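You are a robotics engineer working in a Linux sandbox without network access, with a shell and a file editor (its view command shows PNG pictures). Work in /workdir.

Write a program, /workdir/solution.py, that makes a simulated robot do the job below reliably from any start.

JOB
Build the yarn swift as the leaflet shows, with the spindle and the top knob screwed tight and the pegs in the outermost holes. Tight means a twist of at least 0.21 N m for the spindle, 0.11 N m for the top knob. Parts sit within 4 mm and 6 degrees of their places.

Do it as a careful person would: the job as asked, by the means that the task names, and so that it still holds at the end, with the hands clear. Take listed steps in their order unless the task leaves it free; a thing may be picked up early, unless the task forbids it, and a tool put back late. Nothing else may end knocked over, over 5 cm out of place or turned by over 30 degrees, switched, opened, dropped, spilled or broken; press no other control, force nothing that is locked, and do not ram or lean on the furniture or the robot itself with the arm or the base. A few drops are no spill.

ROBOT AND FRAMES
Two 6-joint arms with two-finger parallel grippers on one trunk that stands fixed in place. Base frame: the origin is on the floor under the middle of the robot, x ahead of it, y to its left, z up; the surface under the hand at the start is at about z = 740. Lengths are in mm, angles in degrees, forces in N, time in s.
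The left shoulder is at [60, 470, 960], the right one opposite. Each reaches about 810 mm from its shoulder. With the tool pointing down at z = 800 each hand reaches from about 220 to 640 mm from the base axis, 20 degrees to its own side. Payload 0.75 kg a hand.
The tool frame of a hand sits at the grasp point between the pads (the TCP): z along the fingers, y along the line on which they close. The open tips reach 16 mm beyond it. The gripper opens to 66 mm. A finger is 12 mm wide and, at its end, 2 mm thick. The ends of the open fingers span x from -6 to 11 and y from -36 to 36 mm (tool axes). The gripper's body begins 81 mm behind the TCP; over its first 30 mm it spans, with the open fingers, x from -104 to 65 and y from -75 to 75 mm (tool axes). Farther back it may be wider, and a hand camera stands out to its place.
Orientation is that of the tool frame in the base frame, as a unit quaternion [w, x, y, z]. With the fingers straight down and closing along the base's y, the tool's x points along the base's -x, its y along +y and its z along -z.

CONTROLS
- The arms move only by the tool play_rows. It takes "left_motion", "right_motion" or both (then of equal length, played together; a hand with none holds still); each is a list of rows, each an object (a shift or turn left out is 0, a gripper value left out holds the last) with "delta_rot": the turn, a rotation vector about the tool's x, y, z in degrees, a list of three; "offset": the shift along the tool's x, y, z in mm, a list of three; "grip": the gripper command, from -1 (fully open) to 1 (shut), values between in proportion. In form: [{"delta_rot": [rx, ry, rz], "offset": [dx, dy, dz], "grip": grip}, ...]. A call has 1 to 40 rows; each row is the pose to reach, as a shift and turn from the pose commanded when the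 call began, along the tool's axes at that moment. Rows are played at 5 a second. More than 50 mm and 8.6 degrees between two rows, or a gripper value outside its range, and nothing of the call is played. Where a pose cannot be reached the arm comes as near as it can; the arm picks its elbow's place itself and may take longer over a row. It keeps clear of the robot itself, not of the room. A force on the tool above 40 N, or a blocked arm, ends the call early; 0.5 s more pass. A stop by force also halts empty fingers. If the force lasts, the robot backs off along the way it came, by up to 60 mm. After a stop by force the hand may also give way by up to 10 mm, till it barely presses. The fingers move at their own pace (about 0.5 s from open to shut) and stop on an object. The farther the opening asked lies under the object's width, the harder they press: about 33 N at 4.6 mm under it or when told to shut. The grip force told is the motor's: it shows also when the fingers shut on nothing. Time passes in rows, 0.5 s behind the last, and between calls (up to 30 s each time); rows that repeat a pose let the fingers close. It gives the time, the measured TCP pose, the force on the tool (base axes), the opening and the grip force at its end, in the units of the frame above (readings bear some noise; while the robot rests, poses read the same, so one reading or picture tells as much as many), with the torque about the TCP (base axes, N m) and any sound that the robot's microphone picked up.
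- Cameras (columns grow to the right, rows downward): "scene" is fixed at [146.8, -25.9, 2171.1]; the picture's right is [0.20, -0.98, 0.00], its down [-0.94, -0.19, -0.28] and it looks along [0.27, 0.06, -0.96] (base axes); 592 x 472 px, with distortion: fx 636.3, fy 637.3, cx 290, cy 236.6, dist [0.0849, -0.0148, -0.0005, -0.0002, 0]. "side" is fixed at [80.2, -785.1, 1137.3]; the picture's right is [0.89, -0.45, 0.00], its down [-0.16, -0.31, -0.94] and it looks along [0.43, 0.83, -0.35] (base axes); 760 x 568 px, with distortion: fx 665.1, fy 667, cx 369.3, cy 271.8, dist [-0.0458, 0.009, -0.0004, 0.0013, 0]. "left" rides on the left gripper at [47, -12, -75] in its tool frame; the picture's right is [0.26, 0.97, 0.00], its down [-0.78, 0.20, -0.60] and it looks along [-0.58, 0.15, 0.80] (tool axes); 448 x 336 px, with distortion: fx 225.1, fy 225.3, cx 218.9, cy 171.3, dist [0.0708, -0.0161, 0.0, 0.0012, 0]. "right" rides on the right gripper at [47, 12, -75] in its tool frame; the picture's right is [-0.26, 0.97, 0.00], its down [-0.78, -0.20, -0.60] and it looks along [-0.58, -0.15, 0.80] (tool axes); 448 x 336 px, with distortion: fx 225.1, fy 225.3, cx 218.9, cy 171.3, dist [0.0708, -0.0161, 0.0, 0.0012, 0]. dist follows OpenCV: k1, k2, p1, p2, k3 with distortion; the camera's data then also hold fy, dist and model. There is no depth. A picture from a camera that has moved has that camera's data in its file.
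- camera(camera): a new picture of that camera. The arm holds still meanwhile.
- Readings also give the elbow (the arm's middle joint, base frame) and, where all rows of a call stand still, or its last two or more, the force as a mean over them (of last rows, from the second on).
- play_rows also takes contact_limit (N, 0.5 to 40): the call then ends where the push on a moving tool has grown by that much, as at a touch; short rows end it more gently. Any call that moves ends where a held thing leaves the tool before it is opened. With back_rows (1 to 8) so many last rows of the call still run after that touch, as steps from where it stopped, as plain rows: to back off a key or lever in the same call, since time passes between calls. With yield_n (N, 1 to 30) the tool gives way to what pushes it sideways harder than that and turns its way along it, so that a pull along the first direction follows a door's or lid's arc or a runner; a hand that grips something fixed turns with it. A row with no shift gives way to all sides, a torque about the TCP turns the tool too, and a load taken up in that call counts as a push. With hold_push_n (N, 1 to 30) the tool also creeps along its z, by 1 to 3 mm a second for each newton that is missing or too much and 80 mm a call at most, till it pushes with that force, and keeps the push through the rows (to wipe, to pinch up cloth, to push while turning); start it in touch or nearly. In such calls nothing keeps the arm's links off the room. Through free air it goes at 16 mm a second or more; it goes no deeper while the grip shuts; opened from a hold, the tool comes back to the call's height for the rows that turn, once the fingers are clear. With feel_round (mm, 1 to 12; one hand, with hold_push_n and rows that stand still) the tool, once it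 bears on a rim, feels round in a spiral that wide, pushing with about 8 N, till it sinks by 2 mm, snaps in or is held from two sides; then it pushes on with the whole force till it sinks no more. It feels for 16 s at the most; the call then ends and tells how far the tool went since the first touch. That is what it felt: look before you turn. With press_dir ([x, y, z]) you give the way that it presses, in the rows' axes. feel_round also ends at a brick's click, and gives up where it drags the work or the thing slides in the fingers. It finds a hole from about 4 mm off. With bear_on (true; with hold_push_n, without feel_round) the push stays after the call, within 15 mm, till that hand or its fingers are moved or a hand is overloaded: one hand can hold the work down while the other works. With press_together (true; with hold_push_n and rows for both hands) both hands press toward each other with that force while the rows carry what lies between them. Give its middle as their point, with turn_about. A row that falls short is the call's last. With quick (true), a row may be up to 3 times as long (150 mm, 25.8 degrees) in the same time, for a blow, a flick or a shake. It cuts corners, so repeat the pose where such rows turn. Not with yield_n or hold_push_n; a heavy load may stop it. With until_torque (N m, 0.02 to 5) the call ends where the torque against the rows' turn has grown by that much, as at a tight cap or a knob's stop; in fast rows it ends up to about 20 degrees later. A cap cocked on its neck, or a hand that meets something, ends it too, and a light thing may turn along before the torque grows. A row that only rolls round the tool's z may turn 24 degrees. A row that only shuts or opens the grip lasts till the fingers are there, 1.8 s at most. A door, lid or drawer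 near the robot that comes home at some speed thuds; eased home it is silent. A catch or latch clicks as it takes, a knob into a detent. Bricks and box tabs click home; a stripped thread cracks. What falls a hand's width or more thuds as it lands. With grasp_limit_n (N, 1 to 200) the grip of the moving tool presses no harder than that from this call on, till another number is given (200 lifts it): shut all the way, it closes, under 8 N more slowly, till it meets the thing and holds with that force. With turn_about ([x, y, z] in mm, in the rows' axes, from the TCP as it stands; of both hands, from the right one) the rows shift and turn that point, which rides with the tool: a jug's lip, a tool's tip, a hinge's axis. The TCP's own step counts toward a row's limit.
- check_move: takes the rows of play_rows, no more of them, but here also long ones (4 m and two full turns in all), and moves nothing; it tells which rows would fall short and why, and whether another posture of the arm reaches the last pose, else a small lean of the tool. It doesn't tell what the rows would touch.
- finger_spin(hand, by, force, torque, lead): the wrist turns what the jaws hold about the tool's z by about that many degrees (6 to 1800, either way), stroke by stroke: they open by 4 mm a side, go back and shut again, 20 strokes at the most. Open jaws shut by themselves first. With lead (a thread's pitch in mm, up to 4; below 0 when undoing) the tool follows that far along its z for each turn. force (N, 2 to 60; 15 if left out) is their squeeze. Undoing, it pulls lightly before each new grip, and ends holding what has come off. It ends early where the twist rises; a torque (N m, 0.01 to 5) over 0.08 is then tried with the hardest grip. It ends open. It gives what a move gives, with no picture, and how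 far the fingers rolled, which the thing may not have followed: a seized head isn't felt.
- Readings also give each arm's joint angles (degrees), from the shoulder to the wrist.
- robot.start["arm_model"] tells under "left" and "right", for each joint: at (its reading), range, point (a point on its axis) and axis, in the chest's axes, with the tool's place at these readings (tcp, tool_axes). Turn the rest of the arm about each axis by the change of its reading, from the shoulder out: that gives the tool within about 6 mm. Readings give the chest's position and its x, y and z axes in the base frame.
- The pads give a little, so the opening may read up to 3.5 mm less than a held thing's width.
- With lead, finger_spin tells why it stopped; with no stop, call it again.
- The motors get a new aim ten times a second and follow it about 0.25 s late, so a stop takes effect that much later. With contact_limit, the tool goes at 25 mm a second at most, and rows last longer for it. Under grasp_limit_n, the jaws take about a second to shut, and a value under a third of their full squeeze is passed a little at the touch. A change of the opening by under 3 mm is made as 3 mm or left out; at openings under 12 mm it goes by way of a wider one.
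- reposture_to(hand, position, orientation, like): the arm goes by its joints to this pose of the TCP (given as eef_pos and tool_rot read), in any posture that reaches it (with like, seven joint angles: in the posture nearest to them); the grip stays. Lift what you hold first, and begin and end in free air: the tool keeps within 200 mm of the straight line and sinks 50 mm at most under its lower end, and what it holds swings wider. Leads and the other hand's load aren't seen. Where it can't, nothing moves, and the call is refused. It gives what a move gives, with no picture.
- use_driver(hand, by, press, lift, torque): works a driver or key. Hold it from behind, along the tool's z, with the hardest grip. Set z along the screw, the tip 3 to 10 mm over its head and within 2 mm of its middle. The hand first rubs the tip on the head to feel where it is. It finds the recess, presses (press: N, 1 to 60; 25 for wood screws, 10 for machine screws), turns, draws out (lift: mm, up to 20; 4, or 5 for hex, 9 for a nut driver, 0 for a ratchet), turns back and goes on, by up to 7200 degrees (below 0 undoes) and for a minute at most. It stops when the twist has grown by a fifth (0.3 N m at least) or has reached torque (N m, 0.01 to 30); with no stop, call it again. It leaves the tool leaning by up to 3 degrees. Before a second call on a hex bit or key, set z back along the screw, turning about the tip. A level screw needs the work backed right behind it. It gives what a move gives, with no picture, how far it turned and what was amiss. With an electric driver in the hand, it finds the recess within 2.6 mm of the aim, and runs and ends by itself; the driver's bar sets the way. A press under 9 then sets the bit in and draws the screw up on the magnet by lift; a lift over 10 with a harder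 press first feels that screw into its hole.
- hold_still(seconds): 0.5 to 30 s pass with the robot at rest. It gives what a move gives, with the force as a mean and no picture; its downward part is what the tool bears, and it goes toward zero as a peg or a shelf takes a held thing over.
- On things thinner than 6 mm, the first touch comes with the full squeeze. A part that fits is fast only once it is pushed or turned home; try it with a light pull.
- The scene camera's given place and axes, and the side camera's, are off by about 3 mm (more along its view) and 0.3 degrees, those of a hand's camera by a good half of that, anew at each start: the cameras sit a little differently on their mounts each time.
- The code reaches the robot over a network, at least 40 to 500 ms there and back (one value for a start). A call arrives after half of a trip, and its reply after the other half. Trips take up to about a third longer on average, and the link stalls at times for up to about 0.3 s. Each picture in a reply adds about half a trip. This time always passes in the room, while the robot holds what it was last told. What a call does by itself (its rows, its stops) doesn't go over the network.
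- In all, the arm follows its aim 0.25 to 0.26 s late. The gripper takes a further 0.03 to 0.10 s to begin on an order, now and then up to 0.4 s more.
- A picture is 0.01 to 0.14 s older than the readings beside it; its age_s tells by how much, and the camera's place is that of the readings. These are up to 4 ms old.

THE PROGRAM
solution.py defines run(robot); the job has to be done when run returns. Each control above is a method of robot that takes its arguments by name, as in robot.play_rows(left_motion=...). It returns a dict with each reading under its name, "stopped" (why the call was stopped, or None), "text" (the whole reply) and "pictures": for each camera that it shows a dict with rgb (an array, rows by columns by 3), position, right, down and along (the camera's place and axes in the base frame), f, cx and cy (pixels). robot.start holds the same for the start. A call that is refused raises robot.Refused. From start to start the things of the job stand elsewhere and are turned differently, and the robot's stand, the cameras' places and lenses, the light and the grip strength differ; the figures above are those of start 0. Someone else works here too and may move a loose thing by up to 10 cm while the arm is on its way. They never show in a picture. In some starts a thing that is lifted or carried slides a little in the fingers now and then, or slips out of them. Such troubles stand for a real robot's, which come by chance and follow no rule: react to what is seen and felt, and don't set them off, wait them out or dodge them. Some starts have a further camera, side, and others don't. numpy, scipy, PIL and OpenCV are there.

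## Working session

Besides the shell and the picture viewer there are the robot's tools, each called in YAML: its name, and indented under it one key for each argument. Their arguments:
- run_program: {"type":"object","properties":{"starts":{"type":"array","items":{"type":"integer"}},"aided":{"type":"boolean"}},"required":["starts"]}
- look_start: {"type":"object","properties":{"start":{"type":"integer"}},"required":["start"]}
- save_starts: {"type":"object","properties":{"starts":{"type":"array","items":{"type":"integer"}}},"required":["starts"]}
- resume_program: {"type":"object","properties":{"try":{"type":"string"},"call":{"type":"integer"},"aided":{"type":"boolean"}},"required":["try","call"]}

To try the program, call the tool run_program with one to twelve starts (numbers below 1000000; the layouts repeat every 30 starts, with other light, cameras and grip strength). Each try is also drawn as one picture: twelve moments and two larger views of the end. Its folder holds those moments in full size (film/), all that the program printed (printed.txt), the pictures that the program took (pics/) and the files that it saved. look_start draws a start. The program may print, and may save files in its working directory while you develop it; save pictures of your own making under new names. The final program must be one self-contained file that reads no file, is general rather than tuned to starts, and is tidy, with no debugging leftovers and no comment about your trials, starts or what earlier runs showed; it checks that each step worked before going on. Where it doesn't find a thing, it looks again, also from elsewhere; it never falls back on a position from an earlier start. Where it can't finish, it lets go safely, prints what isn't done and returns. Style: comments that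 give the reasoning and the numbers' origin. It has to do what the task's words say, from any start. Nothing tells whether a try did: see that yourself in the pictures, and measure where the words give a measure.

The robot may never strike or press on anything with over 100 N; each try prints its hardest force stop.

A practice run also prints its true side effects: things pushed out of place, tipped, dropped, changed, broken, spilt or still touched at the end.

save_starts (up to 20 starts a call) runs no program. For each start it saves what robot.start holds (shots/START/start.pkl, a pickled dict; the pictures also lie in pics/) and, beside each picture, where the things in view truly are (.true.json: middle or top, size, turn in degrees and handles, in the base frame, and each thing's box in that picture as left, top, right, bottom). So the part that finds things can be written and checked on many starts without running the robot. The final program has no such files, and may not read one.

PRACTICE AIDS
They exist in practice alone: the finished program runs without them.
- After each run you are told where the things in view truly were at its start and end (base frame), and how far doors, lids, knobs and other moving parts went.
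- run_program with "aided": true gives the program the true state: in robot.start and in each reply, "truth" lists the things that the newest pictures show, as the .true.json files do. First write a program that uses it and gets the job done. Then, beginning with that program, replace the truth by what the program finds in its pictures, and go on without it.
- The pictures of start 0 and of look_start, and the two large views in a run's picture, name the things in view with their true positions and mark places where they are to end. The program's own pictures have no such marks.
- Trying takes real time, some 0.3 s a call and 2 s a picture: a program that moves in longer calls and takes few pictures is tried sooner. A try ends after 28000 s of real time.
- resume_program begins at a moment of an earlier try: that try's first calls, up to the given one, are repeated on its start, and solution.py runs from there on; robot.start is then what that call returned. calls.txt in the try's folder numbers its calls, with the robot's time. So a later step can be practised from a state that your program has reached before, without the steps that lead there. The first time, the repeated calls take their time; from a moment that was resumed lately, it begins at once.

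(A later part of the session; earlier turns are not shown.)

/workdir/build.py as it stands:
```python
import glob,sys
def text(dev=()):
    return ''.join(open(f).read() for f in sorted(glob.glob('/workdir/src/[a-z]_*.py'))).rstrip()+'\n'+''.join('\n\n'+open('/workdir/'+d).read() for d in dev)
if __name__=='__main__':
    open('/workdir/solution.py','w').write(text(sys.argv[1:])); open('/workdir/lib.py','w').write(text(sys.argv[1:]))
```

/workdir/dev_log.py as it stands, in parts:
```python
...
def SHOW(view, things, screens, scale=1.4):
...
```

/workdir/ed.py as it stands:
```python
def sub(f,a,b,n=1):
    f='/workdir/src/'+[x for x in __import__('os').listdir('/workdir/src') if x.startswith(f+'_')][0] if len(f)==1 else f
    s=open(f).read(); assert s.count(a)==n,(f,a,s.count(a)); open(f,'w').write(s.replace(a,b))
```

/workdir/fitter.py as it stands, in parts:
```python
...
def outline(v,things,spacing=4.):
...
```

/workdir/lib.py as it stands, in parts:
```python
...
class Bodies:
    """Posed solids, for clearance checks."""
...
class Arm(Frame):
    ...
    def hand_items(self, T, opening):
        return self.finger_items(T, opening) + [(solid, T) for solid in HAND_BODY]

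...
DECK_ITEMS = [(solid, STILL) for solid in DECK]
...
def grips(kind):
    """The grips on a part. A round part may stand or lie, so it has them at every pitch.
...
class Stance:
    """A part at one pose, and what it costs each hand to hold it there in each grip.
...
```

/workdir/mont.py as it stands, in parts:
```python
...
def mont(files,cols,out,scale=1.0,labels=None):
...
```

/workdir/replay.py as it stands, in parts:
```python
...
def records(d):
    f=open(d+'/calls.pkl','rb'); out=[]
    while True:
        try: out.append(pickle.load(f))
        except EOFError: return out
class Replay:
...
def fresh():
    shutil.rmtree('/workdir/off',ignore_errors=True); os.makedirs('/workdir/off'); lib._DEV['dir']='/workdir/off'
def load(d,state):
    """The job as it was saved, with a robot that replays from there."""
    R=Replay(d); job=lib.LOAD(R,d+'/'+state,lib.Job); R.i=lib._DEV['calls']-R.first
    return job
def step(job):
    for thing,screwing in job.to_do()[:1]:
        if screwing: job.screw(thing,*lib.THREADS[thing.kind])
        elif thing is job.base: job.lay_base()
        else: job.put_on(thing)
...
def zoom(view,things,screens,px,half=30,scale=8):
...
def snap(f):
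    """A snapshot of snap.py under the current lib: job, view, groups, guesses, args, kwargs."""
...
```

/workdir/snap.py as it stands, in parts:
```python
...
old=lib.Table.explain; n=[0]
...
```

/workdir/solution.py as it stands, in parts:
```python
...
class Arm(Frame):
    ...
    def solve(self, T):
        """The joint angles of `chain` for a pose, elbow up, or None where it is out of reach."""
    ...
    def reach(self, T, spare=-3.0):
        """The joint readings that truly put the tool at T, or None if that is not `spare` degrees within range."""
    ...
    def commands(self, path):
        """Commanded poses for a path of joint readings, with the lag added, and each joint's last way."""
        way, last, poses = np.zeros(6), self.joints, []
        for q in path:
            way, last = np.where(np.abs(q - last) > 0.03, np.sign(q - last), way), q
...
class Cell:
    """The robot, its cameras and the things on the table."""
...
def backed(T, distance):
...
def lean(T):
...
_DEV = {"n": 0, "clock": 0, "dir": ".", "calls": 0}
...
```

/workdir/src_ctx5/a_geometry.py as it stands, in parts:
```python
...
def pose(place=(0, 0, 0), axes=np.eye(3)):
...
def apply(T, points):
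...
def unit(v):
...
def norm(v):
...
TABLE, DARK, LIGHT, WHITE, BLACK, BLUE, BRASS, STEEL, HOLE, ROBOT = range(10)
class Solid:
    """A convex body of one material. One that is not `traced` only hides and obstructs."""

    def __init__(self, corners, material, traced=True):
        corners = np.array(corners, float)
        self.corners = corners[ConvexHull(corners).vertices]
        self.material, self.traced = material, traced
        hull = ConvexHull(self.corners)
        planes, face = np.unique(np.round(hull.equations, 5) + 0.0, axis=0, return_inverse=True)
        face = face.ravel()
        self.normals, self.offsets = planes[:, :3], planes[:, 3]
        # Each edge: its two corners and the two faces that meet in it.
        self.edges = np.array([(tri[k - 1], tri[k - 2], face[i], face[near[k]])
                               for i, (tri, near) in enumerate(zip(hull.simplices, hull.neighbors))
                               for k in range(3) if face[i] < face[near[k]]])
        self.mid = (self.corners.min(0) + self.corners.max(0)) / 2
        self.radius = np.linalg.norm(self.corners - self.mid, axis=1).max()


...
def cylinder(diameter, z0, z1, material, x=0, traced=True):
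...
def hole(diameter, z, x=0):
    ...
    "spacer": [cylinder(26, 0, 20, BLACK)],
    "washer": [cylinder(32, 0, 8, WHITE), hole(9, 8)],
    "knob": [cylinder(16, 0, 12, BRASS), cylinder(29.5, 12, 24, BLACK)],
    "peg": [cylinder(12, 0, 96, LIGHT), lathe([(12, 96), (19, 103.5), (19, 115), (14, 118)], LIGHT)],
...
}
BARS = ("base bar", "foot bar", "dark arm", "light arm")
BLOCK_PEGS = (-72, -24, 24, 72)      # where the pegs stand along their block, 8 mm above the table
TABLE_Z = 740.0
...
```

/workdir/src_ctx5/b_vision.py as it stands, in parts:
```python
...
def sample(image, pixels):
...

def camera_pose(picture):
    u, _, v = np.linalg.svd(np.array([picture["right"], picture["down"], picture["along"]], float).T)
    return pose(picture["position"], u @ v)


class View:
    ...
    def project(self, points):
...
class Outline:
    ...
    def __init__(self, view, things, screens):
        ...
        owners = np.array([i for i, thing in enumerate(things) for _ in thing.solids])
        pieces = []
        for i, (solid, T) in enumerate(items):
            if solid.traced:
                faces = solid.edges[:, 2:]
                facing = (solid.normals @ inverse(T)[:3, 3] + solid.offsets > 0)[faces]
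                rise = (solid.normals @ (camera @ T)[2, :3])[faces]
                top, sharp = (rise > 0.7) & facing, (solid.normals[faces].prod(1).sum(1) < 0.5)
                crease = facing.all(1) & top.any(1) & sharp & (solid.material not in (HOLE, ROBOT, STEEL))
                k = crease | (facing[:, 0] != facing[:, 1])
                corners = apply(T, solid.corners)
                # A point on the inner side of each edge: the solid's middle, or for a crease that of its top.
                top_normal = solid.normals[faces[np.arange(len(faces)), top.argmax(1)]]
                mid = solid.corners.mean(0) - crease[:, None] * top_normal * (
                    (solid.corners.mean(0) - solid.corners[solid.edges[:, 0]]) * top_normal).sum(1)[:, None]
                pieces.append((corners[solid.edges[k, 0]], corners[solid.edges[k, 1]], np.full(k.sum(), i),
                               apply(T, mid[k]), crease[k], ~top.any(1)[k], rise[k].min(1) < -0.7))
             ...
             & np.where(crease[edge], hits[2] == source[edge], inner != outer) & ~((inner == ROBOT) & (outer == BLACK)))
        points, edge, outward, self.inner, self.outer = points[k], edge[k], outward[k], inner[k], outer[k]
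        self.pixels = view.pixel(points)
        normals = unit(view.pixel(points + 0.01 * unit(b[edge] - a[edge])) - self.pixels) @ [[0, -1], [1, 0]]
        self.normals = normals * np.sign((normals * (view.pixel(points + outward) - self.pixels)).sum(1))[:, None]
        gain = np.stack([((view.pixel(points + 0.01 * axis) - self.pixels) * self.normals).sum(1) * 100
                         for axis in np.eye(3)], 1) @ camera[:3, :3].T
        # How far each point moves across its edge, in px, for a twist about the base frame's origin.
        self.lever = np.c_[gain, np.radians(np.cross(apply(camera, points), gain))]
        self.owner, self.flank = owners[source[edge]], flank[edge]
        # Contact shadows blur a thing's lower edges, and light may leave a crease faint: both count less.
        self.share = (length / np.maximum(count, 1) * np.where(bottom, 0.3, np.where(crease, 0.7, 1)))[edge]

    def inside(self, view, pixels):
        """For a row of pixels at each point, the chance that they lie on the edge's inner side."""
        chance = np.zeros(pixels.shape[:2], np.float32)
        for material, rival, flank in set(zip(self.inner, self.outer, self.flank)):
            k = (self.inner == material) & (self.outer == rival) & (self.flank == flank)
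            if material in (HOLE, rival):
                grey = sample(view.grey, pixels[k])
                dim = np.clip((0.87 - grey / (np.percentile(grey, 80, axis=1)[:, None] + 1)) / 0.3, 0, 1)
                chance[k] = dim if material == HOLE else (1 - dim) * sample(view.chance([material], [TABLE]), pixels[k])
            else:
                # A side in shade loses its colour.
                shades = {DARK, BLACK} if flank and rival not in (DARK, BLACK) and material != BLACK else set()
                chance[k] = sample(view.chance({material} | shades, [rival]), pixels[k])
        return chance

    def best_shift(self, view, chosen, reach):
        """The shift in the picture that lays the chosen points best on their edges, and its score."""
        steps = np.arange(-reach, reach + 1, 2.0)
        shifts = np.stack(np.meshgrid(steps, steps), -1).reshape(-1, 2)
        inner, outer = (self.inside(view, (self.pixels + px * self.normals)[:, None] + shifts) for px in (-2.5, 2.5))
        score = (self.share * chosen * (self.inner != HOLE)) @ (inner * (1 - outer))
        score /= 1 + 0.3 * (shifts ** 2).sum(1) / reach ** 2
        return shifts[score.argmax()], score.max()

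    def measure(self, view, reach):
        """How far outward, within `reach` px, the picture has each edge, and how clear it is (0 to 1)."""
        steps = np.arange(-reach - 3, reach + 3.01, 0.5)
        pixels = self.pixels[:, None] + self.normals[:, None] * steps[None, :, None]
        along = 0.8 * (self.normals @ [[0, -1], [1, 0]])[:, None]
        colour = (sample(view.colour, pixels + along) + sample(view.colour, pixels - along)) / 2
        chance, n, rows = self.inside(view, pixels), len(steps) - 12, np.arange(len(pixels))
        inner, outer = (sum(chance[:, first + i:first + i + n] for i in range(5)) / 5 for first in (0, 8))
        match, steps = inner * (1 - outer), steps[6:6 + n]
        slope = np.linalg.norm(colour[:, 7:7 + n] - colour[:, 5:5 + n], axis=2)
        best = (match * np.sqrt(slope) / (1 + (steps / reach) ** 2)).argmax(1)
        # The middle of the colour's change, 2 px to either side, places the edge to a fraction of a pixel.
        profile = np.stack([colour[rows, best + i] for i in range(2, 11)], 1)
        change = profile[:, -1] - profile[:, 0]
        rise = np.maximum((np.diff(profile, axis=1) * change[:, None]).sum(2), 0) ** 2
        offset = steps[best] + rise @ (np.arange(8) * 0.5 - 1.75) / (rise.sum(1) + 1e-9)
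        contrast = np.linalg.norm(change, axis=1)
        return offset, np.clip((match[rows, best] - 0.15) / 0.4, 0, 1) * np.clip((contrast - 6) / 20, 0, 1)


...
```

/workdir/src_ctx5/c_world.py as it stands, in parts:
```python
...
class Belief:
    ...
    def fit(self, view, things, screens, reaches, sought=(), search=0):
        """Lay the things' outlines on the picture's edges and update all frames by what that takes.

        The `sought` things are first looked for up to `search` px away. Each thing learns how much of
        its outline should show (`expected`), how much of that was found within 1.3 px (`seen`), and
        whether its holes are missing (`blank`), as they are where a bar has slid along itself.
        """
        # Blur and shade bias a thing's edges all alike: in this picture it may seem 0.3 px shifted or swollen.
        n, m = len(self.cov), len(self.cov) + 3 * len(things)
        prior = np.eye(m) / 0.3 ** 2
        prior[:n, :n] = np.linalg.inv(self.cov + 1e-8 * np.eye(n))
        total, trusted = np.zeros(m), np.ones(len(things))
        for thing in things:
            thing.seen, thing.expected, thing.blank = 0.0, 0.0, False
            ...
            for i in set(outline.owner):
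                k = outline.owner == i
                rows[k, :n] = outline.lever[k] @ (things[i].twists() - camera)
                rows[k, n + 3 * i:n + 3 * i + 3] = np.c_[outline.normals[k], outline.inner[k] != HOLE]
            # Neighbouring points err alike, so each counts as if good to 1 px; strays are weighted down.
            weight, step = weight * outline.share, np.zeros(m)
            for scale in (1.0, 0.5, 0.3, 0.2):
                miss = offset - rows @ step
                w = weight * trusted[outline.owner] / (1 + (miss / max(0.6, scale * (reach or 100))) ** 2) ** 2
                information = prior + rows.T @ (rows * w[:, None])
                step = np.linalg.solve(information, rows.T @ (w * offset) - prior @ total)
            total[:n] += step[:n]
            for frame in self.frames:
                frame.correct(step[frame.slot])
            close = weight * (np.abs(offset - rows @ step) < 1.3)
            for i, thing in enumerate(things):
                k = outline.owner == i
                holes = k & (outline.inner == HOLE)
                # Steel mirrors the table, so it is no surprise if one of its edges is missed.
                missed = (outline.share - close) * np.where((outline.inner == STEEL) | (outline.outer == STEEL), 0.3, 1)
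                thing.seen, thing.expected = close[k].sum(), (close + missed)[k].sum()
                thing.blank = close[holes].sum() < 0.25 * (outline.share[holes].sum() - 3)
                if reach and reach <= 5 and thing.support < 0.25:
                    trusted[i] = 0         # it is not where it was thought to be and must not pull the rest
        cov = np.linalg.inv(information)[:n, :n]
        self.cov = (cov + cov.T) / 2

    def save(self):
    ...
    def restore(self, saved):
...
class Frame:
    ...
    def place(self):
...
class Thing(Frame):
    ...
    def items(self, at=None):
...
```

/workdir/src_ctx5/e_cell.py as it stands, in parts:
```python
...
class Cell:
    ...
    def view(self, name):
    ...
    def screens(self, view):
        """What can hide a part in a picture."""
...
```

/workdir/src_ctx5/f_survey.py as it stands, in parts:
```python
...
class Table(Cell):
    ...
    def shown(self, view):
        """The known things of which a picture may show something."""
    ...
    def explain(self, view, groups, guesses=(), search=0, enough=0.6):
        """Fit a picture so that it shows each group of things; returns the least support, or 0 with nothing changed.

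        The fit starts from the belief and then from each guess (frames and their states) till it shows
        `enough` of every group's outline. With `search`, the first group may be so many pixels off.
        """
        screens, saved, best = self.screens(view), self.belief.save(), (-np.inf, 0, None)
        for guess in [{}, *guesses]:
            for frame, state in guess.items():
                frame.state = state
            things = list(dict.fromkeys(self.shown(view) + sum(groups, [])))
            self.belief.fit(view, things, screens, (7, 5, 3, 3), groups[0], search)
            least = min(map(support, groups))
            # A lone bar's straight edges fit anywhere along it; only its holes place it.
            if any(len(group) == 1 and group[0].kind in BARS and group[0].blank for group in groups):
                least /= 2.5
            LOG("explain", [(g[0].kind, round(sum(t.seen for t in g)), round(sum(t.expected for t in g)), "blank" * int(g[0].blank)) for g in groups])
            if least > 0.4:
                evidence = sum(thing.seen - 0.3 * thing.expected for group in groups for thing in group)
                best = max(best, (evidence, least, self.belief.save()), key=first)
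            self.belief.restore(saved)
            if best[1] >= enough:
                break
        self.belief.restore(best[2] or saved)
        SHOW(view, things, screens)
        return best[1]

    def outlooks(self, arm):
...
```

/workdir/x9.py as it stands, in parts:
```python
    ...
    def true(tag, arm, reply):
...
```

```bash
cd /workdir; cat ed.py; cat > e1.py <<'E'
from ed import sub
sub('a','''    """A convex body of one material. One that is not `traced` only hides and obstructs."""

    def __init__(self, corners, material, traced=True):
        corners = np.array(corners, float)
        self.corners = corners[ConvexHull(corners).vertices]
        self.material, self.traced = material, traced
''','''    """A convex body of one material. One that is not `traced` only hides and obstructs."""
    ripple = 0.0                       # how far its true outline waves in and out

    def __init__(self, corners, material, traced=True):
        corners = np.array(corners, float)
        self.corners = corners[ConvexHull(corners).vertices]
        self.material, self.traced = material, traced
''')
sub('a','''"washer": [cylinder(32, 0, 8, WHITE), hole(9, 8)],
    "knob": [cylinder(16, 0, 12, BRASS), cylinder(29.5, 12, 24, BLACK)],''','''"washer": [cylinder(32, 0, 8, WHITE), hole(10, 8)],
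    "knob": [cylinder(16, 0, 12, BRASS), cylinder(29.2, 12, 24, BLACK)],''')
sub('a','''BARS = ("base bar"''','''SHAPES["knob"][1].ripple = 0.5       # its head is fluted
BARS = ("base bar"''')
sub('b','''(solid.material not in (HOLE, ROBOT, STEEL))''','''(solid.material in (DARK, LIGHT, WHITE, BLUE, BRASS))''')
sub('b','''        self.lever = np.c_[gain, np.radians(np.cross(apply(camera, points), gain))]
        self.owner, self.flank = owners[source[edge]], flank[edge]
        # Contact shadows blur a thing's lower edges, and light may leave a crease faint: both count less.
        self.share = (length / np.maximum(count, 1) * np.where(bottom, 0.3, np.where(crease, 0.7, 1)))[edge]
''','''        places = apply(camera, points)
        self.lever = np.c_[gain, np.radians(np.cross(places, gain))]
        self.owner, self.flank, self.crease = owners[source[edge]], flank[edge], crease[edge]
        self.ripple = np.array([s.ripple for s, _ in items])[source[edge]] * view.focal[0] / points[:, 2]
        # Contact shadows blur the edges that lie on the table.
        self.share = (length / np.maximum(count, 1))[edge] * np.where(bottom[edge] & (places[:, 2] < TABLE_Z + 3), 0.3, 1)
        # Light may leave a crease faint, and steel mirrors the table: it is no surprise if these are missed.
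        self.sure = np.where(self.crease, 0.5, np.where((self.inner == STEEL) | (self.outer == STEEL), 0.3, 1))
''')
sub('b','''        """For a row of pixels at each point, the chance that they lie on the edge's inner side."""
        chance = np.zeros(pixels.shape[:2], np.float32)
        for material, rival, flank in set(zip(self.inner, self.outer, self.flank)):
            k = (self.inner == material) & (self.outer == rival) & (self.flank == flank)
            if material in (HOLE, rival):
                grey = sample(view.grey, pixels[k])
                dim = np.clip((0.87 - grey / (np.percentile(grey, 80, axis=1)[:, None] + 1)) / 0.3, 0, 1)
                chance[k] = dim if material == HOLE else (1 - dim) * sample(view.chance([material], [TABLE]), pixels[k])
            else:
                # A side in shade loses its colour.
                shades = {DARK, BLACK} if flank and rival not in (DARK, BLACK) and material != BLACK else set()
                chance[k] = sample(view.chance({material} | shades, [rival]), pixels[k])
        return chance
''','''        """For a row of pixels at each point, the chance that they show the material on the edge's inner side."""
        chance = np.zeros(pixels.shape[:2], np.float32)
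        for material, rival, flank in set(zip(self.inner, self.outer, self.flank)):
            k = (self.inner == material) & (self.outer == rival) & (self.flank == flank)
            # A side in shade loses its colour.
            shades = {DARK, BLACK} if flank and rival not in (DARK, BLACK, HOLE) and material != BLACK else set()
            rivals = [TABLE if rival in (material, HOLE) else rival]
            chance[k] = sample(view.chance({material} | shades, rivals), pixels[k])
            if material == BLACK:          # a deep shadow is nearly black too, but less so
                grey = sample(view.grey, pixels[k])
                chance[k] *= np.clip((0.87 - grey / (np.percentile(grey, 80, axis=1)[:, None] + 1)) / 0.3, 0, 1)
        return chance
''')
sub('b','''        score = (self.share * chosen * (self.inner != HOLE)) @ (inner * (1 - outer))''','''        score = (self.share * chosen) @ (inner * (1 - outer))''')
sub('b','''        inner, outer = (sum(chance[:, first + i:first + i + n] for i in range(5)) / 5 for first in (0, 8))
        match, steps = inner * (1 - outer), steps[6:6 + n]
''','''        # A hole may show anything that is not its rim; a face ends at a crease or a hole where its colour does.
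        holes, faces = self.inner == HOLE, self.crease | (self.outer == HOLE)
        chance[holes] = unlike(colour[holes], colour[holes, -4:])
        chance[faces] *= 1 - unlike(colour[faces], colour[faces, 2 * reach - 4:2 * reach])
        inner, outer = (sum(chance[:, first + i:first + i + n] for i in range(5)) / 5 for first in (0, 8))
        # Where shade leaves the material in doubt, it counts that the inner side is far likelier than the outer.
        match, steps = np.maximum(inner * (1 - outer), (inner - outer) / (inner + outer + 0.25)), steps[6:6 + n]
''')
sub('b','''def camera_pose(picture):''','''def unlike(rows, references):
    """For rows of colours, how clearly each differs from the mean of its row's references (0 to 1)."""
    mean = references.mean(1, keepdims=True)
    return np.clip((np.linalg.norm(rows - mean, axis=2) / (np.linalg.norm(mean, axis=2) + 10) - 0.08) / 0.22, 0, 1)


def camera_pose(picture):''')
sub('c','''        whether its holes are missing (`blank`), as they are where a bar has slid along itself.''','''        whether the edges across its length are missing (`blank`), as they are where a bar has slid along itself.''')
sub('c','''(miss / max(0.6, scale * (reach or 100))) ** 2) ** 2''','''(miss / (max(0.6, scale * (reach or 100)) + outline.ripple)) ** 2) ** 2''')
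sub('c','''            close = weight * (np.abs(offset - rows @ step) < 1.3)
            for i, thing in enumerate(things):
                k = outline.owner == i
                holes = k & (outline.inner == HOLE)
                # Steel mirrors the table, so it is no surprise if one of its edges is missed.
                missed = (outline.share - close) * np.where((outline.inner == STEEL) | (outline.outer == STEEL), 0.3, 1)
                thing.seen, thing.expected = close[k].sum(), (close + missed)[k].sum()
                thing.blank = close[holes].sum() < 0.25 * (outline.share[holes].sum() - 3)
''','''            close = weight * (np.abs(offset - rows @ step) < 1.3 + outline.ripple)
            due = close + (outline.share - close) * outline.sure
            for i, thing in enumerate(things):
                k = outline.owner == i
                across = k & (np.abs(unit(outline.lever[:, :3]) @ thing.pose[:3, 0]) > 0.2)
                thing.seen, thing.expected = close[k].sum(), due[k].sum()
                thing.blank = close[across].sum() < 0.3 * (due[across].sum() - 3)
''')
sub('f','''        screens, saved, best = self.screens(view), self.belief.save(), (-np.inf, 0, None)''','''        screens, saved, best = self.screens(view), self.belief.save(), (-np.inf, 0, None)''')
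sub('f','''            # A lone bar's straight edges fit anywhere along it; only its holes place it.
            if any(len(group) == 1 and group[0].kind in BARS and group[0].blank for group in groups):
                least /= 2.5
''','''            # A lone bar's long edges fit anywhere along it.
            if any(len(group) == 1 and group[0].kind in BARS and group[0].blank for group in groups):
                least = 0
''')
sub('f','''            if least > 0.4:
                evidence = sum(thing.seen - 0.3 * thing.expected for group in groups for thing in group)
                best = max(best, (evidence, least, self.belief.save()), key=first)
            self.belief.restore(saved)
            if best[1] >= enough:
                break
        self.belief.restore(best[2] or saved)
        SHOW(view, things, screens)
        return best[1]
''','''            # A guess has to do clearly better than the belief.
            evidence = sum(thing.seen - 0.3 * thing.expected for group in groups for thing in group) - 5 * bool(guess)
            best = max(best, (evidence, least * (least > 0.4), self.belief.save()), key=first)
            self.belief.restore(saved)
            if best[1] >= enough:
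                break
        self.belief.restore(best[2] if best[1] else saved)
        SHOW(view, things, screens)
        return best[1]
''')
E
python3 e1.py && python3 build.py dev_log.py; export OMP_NUM_THREADS=1 OPENBLAS_NUM_THREADS=1; time python3 t23.py '031*/*.pkl'
```

```text
def sub(f,a,b,n=1):
    f='/workdir/src/'+[x for x in __import__('os').listdir('/workdir/src') if x.startswith(f+'_')][0] if len(f)==1 else f
    s=open(f).read(); assert s.count(a)==n,(f,a,s.count(a)); open(f,'w').write(s.replace(a,b))
check  base bar  n 96 med 0.91  low: 0.35@0:66 
check  dark arm  n 92 med 0.87  low:  19:291B 19:280B 19:379B 14:272B 19:390B 19:304B 19:293B 19:306B
check  foot bar  n 18 med 0.97  low:  
check  knob      n 13 med 1.00  low:  
check  light arm n 14 med 0.99  low:  
check  peg       n 24 med 0.93  low:  
check  spacer    n 18 med 0.97  low:  
check  spindle   n 22 med 0.86  low:  
check  washer    n 36 med 0.84  low: 0.03@13:225 0.20@13:223 0.51@3:217 0.52@3:215 0.53@0:397 
find   base bar  n  4 med 0.32  low: 0.32@14:295 0.32@14:296 0.32@14:297 0.32@14:298 
peg    dark arm  n  8 med 0.88  low:  
sight  base bar  n 23 med 0.95  low:  
sight  dark arm  n 50 med 0.88  low:  
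sight  foot bar  n 12 med 1.00  low:  
sight  knob      n 21 med 0.85  low: 0.07@0:458 0.38@0:462 0.38@0:469 0.40@0:476 0.47@0:483 
sight  light arm n 19 med 1.00  low:  
sight  peg       n 11 med 1.00  low:  
sight  spacer    n 12 med 0.92  low:  
sight  spindle   n 18 med 0.80  low:  
sight  washer    n 32 med 0.88  low: 0.00@13:234 0.00@3:325 
tell   knob      n  6 med 0.84  low: 0.61@13:24 
tell   spacer    n  6 med 0.91  low: 0.43@14:24 0.48@3:24 
watch  base bar  n 86 med 0.91  low: 0.04@14:290 0:181B 0:248B 0:162B 14:159B 14:151B
watch  dark arm  n 38 med 0.90  low: 0.03@14:290B 0.10@7:485B 
watch  foot bar  n  6 med 1.00  low:  
watch  knob      n 10 med 1.00  low: 0.35@7:485 
watch  light arm n  8 med 0.97  low:  
watch  peg       n  4 med 0.95  low:  
watch  spacer    n  6 med 0.66  low: 0.53@0:276 0.55@7:243 
watch  spindle   n 63 med 0.71  low: 0.59@0:229 0.61@7:215 0.62@19:189 
watch  washer    n  9 med 0.83  low:  
failed 0:458 0:462 0:469 0:476 13:223 13:225 13:234 14:290 14:295 14:296 14:297 14:298 3:325
real	1m2.007s
user	1m59.665s
sys	0m1.874s
```

```bash
cd /workdir; cat > t24.py <<'E'
import replay,lib,numpy as np,sys,glob,mont
lib.SHOW=lambda *a:None; lib.LOG=lambda *a:None
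ims=[];lab=[]
for f in sorted(glob.glob('snaps/*/*tell*')):
    job,view,groups,guesses,a,k=replay.snap(f)
    t=groups[0][0]; r=job.explain(view,groups,guesses,*a,**k)
    print(f[10:],'%.2f %.1f/%.1f'%(r,t.seen,t.expected),t.place.round(1))
    ims.append(replay.zoom(view,job.shown(view),job.screens(view),view.project(t.centre),40,4)); lab.append('%s %.2f'%(t.kind,r))
mont.mont(ims,4,'v/a.png',1,lab)
E
python3 t24.py
```

```text
start0/0024_tell_apart_knob_1.pkl 0.83 35.6/42.9 [598.6 274.6 740. ]
start0/0024_tell_apart_spacer_0.pkl 0.83 25.2/30.3 [601.4 275.3 740. ]
start13/0024_tell_apart_knob_1.pkl 0.61 28.0/46.0 [440.6 316.  740. ]
start13/0024_tell_apart_spacer_0.pkl 0.90 28.5/31.7 [441.1 313.4 740. ]
start14/0024_tell_apart_knob_1.pkl 0.96 38.5/40.2 [557.8 338.7 740. ]
start14/0024_tell_apart_spacer_0.pkl 0.45 12.4/27.7 [560.1 339.4 740. ]
start19/0024_tell_apart_knob_1.pkl 0.81 31.8/39.1 [599.2 318.3 740. ]
start19/0024_tell_apart_spacer_0.pkl 1.00 27.6/27.7 [601.5 316.4 740. ]
start3/0024_tell_apart_knob_1.pkl 0.87 35.9/41.3 [326.  474.6 740. ]
start3/0024_tell_apart_spacer_0.pkl 0.48 13.2/27.3 [328.9 475.8 740. ]
start7/0024_tell_apart_knob_1.pkl 0.71 30.9/43.4 [525.  364.1 740. ]
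start7/0024_tell_apart_spacer_0.pkl 1.00 30.2/30.2 [527.1 363.9 740. ]
```

View /workdir/v/a.png

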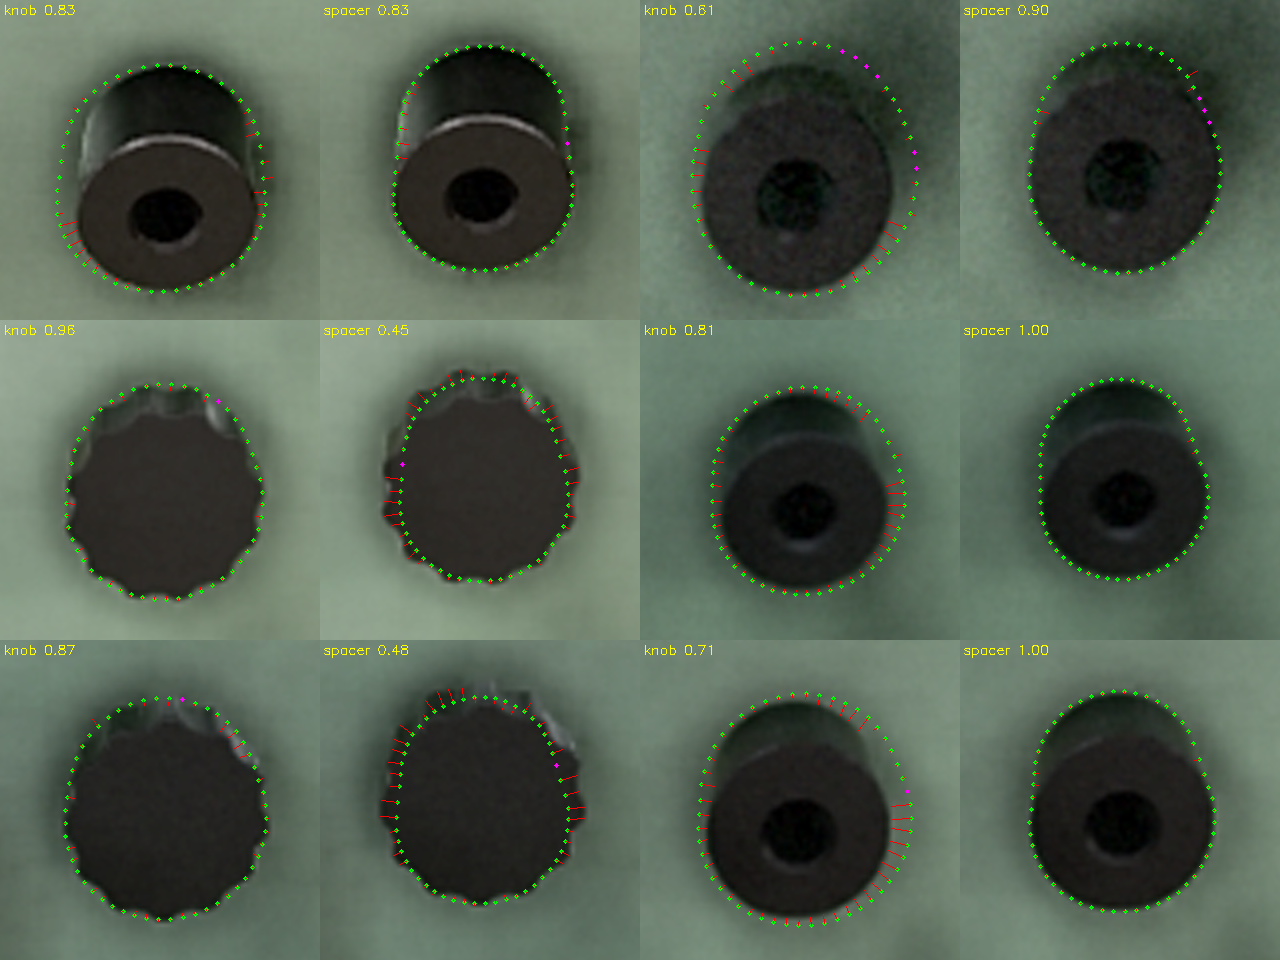

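```bash
cd /workdir; cat > t25.py <<'E'
import sys,importlib.util
spec=importlib.util.spec_from_file_location('lib','runs/031_start13/solution.py'); lib=importlib.util.module_from_spec(spec); sys.modules['lib']=lib; spec.loader.exec_module(lib)
import replay,numpy as np
replay.fresh()
job=replay.load('/workdir/runs/031_start13','state_knob_437.pkl')
try: replay.step(job)
except lib.Trouble as t:
    a=job.left
    print(t,a.joints,a.state[:6],lib.lean(a.pose),job.base.place)
    for d in (0,10,45): print(a.solve(lib.backed(a.pose,d)), a.reach(lib.backed(a.pose,d)))
E
python3 t25.py
```

```text
a line leaves the left hand's reach [  46.14   56.87   33.87   -3.24   96.47 -149.92] [-0.76 -0.16 -0.08  2.71 -0.27  2.42] 6.757730373276189 [453.41  75.18 740.01]
[  45.27   55.6    35.89   -0.29   95.26 -147.6 ] [  46.14   56.87   33.87   -3.24   96.47 -149.92]
[  45.28   56.14   32.95   -0.29   97.66 -147.61] [  46.15   57.55   30.65   -3.24   99.01 -149.94]
None None
```

```bash
cd /workdir; python3 - <<'E'
import cv2,mont
ims=[]
for f in ('runs/031_start14/fit295_1.jpg','runs/031_start19/fit466_0.jpg'):
    im=cv2.imread(f); ims.append(im[230:600,100:700])
ims.append(cv2.imread('runs/031_start14/fit290_0.jpg'))
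mont.mont(ims,2,'v/a.png',1.2,['14','19','14:290'])
E
```

```text
(no output)
```

View /workdir/v/a.png

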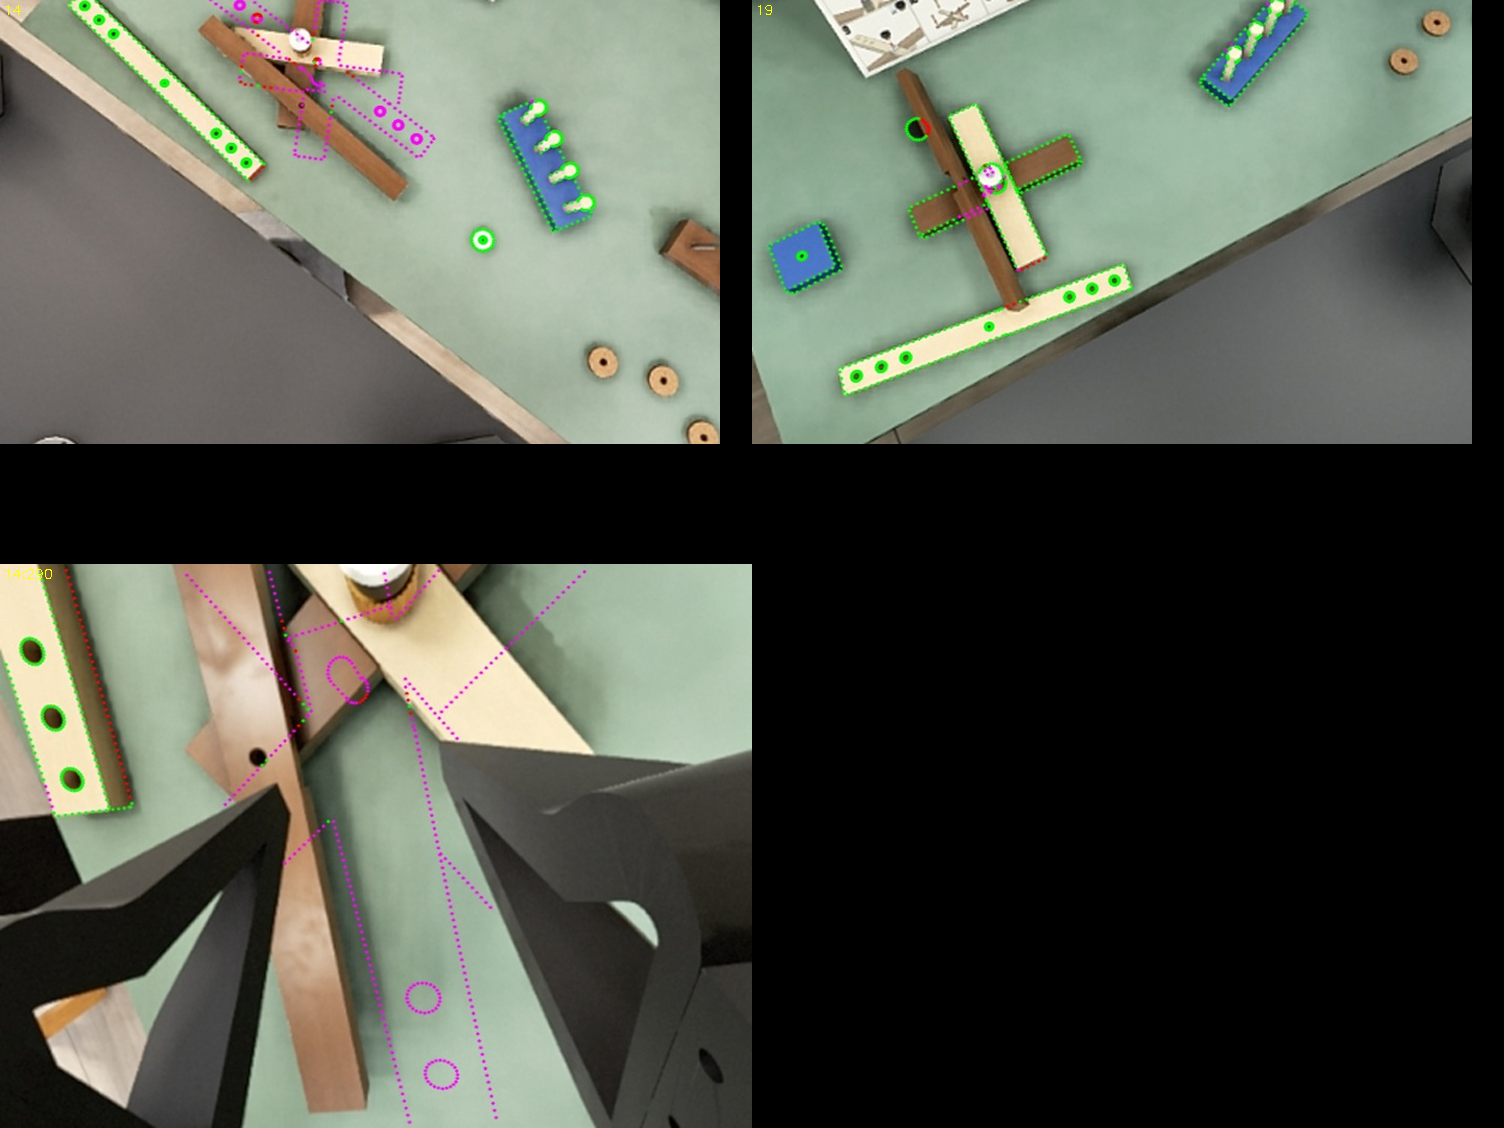

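```bash
cd /workdir; cat > t26.py <<'E'
import replay,lib,numpy as np
from lib import *
replay.fresh()
job=replay.load('/workdir/runs/031_start3','state_washer_321.pkl'); print('before',job.washers[1].place)
job=replay.load('/workdir/runs/031_start3','state_washer_330.pkl')
w=job.washers[1]; print(w.place,job.base.place,job.low,job.high,[round(norm((w.place-a.shoulder)[:2])) for a in job.arms],job.left.lengths,job.left.crank)
print(replay.records('runs/031_start3')[0]['arm_model']['left']['range'])
st=Stance(job,w,w.pose); st.obstacles=Bodies(DECK_ITEMS)
for i,g in enumerate(grips('washer')):
    T=w.pose@g.tool
    if lean(T)<70:
        out=[]
        for a in job.arms:
            qs=[(a.solve(c@g.tool),c) for c in st.copies]; qs=[(q,c) for q,c in qs if q is not None]
            out.append([(q.round().tolist(),round(Bodies(a.hand_items(c@g.tool,45)).low[:,2].min()-740,1)) for q,c in qs][:3])
        print(round(lean(T)),T[:3,2].round(2),out)
E
python3 t26.py
```

```text
before [586.37 -77.87 740.  ]
[618.74   1.61 740.  ] [442.48 197.2  740.  ] [ 210 -515] [900 600] [729, 731] (305.84396348465015, 300.05407845920047, 199.73407320735237) 11.21644437380944
[[-175.0, 175.0], [-104.0, 70.0], [0.0, 0.0], [2.0, 178.0], [-175.0, 175.0], [-105.0, 126.0], [-175.0, 175.0]]
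66 [-0.91 -0.   -0.41] [[([29.0, 83.0, 29.0, 78.0, 42.0, 83.0], np.float64(-54.1)), ([33.0, 73.0, 51.0, 105.0, 25.0, 61.0], np.float64(-54.1)), ([38.0, 70.0, 58.0, 155.0, 15.0, 21.0], np.float64(-54.1))], [([48.0, 76.0, 45.0, -94.0, 30.0, -71.0], np.float64(-54.1)), ([44.0, 71.0, 56.0, -132.0, 17.0, -41.0], np.float64(-54.1)), ([38.0, 70.0, 57.0, 155.0, 14.0, 22.0], np.float64(-54.1))]]
34 [-0.56 -0.   -0.83] [[], []]
24 [-0.41 -0.   -0.91] [[], []]
12 [-0.21 -0.   -0.98] [[], []]
0 [-0. -0. -1.] [[], []]
12 [ 0.21  0.   -0.98] [[], []]
24 [ 0.41  0.   -0.91] [[], []]
34 [ 0.56  0.   -0.83] [[], []]
66 [ 0.91  0.   -0.41] [[([29.0, 83.0, 28.0, 77.0, 42.0, -95.0], np.float64(-20.5)), ([33.0, 72.0, 50.0, 104.0, 25.0, -117.0], np.float64(-20.5)), ([38.0, 69.0, 57.0, 154.0, 14.0, -157.0], np.float64(-20.5))], [([48.0, 75.0, 44.0, -92.0, 30.0, 108.0], np.float64(-20.5)), ([44.0, 70.0, 55.0, -130.0, 16.0, 137.0], np.float64(-20.5)), ([39.0, 70.0, 56.0, 153.0, 13.0, -157.0], np.float64(-20.5))]]
```

```bash
cd /workdir; ls shots | tr '\n' ' '; python3 - <<'E'
import json,glob,numpy as np,collections
f=sorted(glob.glob('shots/*/pics/*scene.true.json')); print(len(f)); t=json.load(open(f[0])); print(str(t)[:300])
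by=collections.defaultdict(list)
for x in f:
    t=json.load(open(x)); t=t['things'] if isinstance(t,dict) and 'things' in t else t
    for o in t:
        c=o.get('centre') or o.get('top'); by[''.join(ch for ch in o['name'] if not ch.isdigit())].append(c[:2])
a=np.linspace(0,2*np.pi,36,endpoint=False)
for k,v in by.items():
    v=np.array(v); d=lambda p:np.minimum(*(np.linalg.norm(p-[60,s],axis=-1) for s in (470,-470)))
    m=d(v[:,None]+90*np.c_[np.cos(a),np.sin(a)])
    print('%-28s n%3d dist %s  moved>692 %.3f >726 %.3f >740 %.3f'%(k,len(v),np.percentile(d(v),[10,50,90,100]).round(),(m>692).mean(),(m>726).mean(),(m>740).mean()))
E
```

```text
0 1 10 11 12 13 14 15 16 17 18 19 2 20 21 22 23 24 25 26 27 28 29 3 4 5 6 7 8 9 30
{'time_s': 0.0, 'things': [{'name': 'swift base bar', 'centre': [537.0, -28.0, 752.0], 'size': [250.0, 44.0, 24.0], 'yaw': -5.0, 'tilt': 0, 'foot_top_z': [740.0, 764.0], 'box': [302, 197, 349, 306]}, {'name': 'swift foot bar', 'centre': [411.0, 321.0, 752.0], 'size': [250.0, 44.0, 24.0], 'yaw': -95.
swift base bar               n 30 dist [521. 588. 635. 668.]  moved>692 0.073 >726 0.012 >740 0.006
swift foot bar               n 30 dist [287. 369. 510. 577.]  moved>692 0.000 >726 0.000 >740 0.000
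spacer                       n 30 dist [410. 546. 596. 722.]  moved>692 0.040 >726 0.025 >740 0.020
thick washer                 n 60 dist [424. 567. 659. 686.]  moved>692 0.097 >726 0.030 >740 0.020
swift arm                    n 60 dist [265. 320. 444. 637.]  moved>692 0.009 >726 0.000 >740 0.000
yarn peg                     n120 dist [362. 450. 544. 659.]  moved>692 0.004 >726 0.000 >740 0.000
spindle                      n 30 dist [454. 509. 614. 713.]  moved>692 0.044 >726 0.016 >740 0.014
top knob                     n 30 dist [418. 555. 645. 671.]  moved>692 0.055 >726 0.022 >740 0.006
spindle block                n 14 dist [359. 408. 416. 465.]  moved>692 0.000 >726 0.000 >740 0.000
peg block                    n 28 dist [369. 437. 510. 555.]  moved>692 0.000 >726 0.000 >740 0.000
cork brake ring              n 11 dist [273. 275. 356. 357.]  moved>692 0.000 >726 0.000 >740 0.000
steel rod                    n 13 dist [459. 480. 521. 534.]  moved>692 0.000 >726 0.000 >740 0.000
leaflet                      n  5 dist [719. 784. 791. 791.]  moved>692 0.850 >726 0.656 >740 0.589
yarn guide post              n  2 dist [412. 442. 472. 479.]  moved>692 0.000 >726 0.000 >740 0.000
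lazy kate base               n  1 dist [481. 481. 481. 481.]  moved>692 0.000 >726 0.000 >740 0.000
```

```bash
cd /workdir; cat > t27.py <<'E'
import sys,importlib.util,pickle
run=sys.argv[1]
spec=importlib.util.spec_from_file_location('lib','runs/%s/solution.py'%run); lib=importlib.util.module_from_spec(spec); sys.modules['lib']=lib; spec.loader.exec_module(lib)
import replay,numpy as np
lib.SHOW=lib.SAVE=lib.LOG=lambda *a:None
rec=[]; old=lib.Cell.follow
def follow(self,arm,path,grip=None,free=True,**o):
    q0=arm.joints.copy(); lag=arm.lag.copy(); way=arm.commands(path)[1]
    r=old(self,arm,path,grip,free,**o)
    f=sys._getframe(1); names=[]
    while f: names.append(f.f_code.co_name); f=f.f_back
    rec.append(dict(call=lib._DEV['calls'],side=arm.side,q0=q0,want=path[-1],got=arm.joints.copy(),cmd=arm.solve(arm.command),way=way,lag=lag,free=free,n=len(path),stopped=bool(r['stopped']),lower='lower' in names,held=arm.held and arm.held.kind))
    return r
lib.Cell.follow=follow
lib.run(replay.Replay('runs/'+run))
pickle.dump(rec,open('snaps/%s/moves.pk'%run,'wb'))
E
export OMP_NUM_THREADS=1 OPENBLAS_NUM_THREADS=1; echo 031_start7 031_start0 | tr ' ' '\n' | xargs -P2 -n1 python3 t27.py >/dev/null; python3 - <<'E'
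import pickle,numpy as np
np.set_printoptions(precision=2,suppress=True,linewidth=200,sign=' ')
rec=pickle.load(open('snaps/031_start7/moves.pk','rb'))
for r in rec:
    if 523<=r['call']<=531 or 603<=r['call']<=620:
        print(r['call'],r['n'],'dq',(r['want']-r['q0'])[:5],'lag',(r['cmd']-r['got'])[:5],'err',(r['got']-r['want'])[:5])
print(rec[-8]['lag'].T)
E
```

```text
523 31 dq [ 39.57  22.37 -51.26  -1.78  28.77] lag [ 0.41  1.31 -0.4   0.41 -0.34] err [ 0.46  0.28 -0.59 -1.72  0.21]
525 3 dq [-0.48  0.29  2.76  1.72 -2.42] lag [-0.06  1.01  0.24  0.81 -0.28] err [-0.04  0.32  0.06 -0.26 -0.04]
527 1 dq [ 0.04  0.47 -0.74  0.24  0.49] lag [ 0.49  1.57 -1.17  0.91  0.1 ] err [-0.01 -0.39  0.68 -0.22 -0.13]
528 2 dq [ 0.01  0.36 -0.05  0.22 -0.46] lag [ 0.23  0.95  0.1   0.95 -0.91] err [-0.02  0.37 -0.47 -0.17  0.66]
529 1 dq [ 0.02 -0.39  0.96  0.17 -1.13] lag [ 0.22 -0.74  0.88  0.73 -0.61] err [-0.02  0.42 -0.86  0.1   0.14]
530 5 dq [ 0.01 -0.42  2.51 -0.12 -1.78] lag [ 0.24 -0.15 -0.13  0.47  0.12] err [-0.03 -0.33  0.5   0.15 -0.64]
531 5 dq [ 0.03  0.4   1.08 -0.17 -1.01] lag [ 0.24  0.95  0.2   0.55 -0.71] err [-0.04  0.14  0.16 -0.11  0.19]
603 13 dq [  6.09   4.38 -21.87  -0.73  18.11] lag [ 0.87  1.27 -0.37 -0.32 -0.19] err [-0.29  0.06 -0.43 -0.31  0.31]
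605 3 dq [ 0.25 -0.52  4.29  0.33 -3.96] lag [ 0.97 -0.34  0.8  -0.34 -0.7 ] err [-0.2   0.07 -0.45  0.23  0.32]
607 3 dq [ 0.24 -0.35  1.7  -0.38 -1.63] lag [ 0.86 -0.24  0.53 -0.46 -0.53] err [ 0.   -0.06  0.04 -0.07  0.  ]
608 2 dq [-0.    0.08  0.49  0.07 -0.56] lag [ 0.45  1.22  0.33 -0.23 -0.44] err [ 0.15  0.05  0.23  0.03 -0.08]
609 1 dq [-0.15 -0.02  0.22 -0.03 -0.4 ] lag [ 0.21  0.4   0.44 -0.4  -0.31] err [ 0.12  0.08  0.04  0.04 -0.19]
610 4 dq [-0.13  0.04  1.34 -0.04 -1.32] lag [ 0.19  0.53  0.69 -0.41 -0.39] err [ 0.1  -0.05 -0.22  0.05 -0.05]
611 6 dq [-0.1   0.24  1.6  -0.05 -1.52] lag [ 0.46  1.34  0.77 -0.4  -0.51] err [ 0.1  -0.09 -0.3   0.04  0.07]
613 6 dq [ 0.02 -0.15 -8.7   0.    8.85] lag [ 0.6   1.33 -0.66 -0.52  0.  ] err [-0.05 -0.08  0.26  0.16 -0.14]
614 3 dq [-0.08 -0.04  0.97 -0.2  -0.67] lag [ 0.18  0.51  0.32 -0.4  -0.2 ] err [ 0.11  0.01  0.05 -0.11 -0.18]
616 2 dq [-0.1   0.09  2.79  0.12 -2.44] lag [ 0.18  1.31  0.36 -0.35 -0.26] err [ 0.06 -0.02 -0.01  0.19 -0.07]
618 3 dq [-0.01  0.14  0.58 -0.3  -0.52] lag [ 0.51  1.18  0.37 -0.67 -0.16] err [-0.02  0.12 -0.01  0.15 -0.14]
619 2 dq [ 0.02 -0.1   0.55 -0.15 -0.42] lag [ 0.49 -0.1   0.12 -0.52 -0.02] err [-0.   -0.19  0.24 -0.05 -0.24]
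620 2 dq [ 0.    0.2   0.11  0.05 -0.12] lag [ 0.53  1.3   0.35 -0.29 -0.45] err [-0.05  0.01 -0.06 -0.12  0.26]
[[ 0.53  0.58 -0.05 -0.43 -0.21 -0.01]
 [ 0.26  0.78  0.42  0.13  0.11  0.24]]
```

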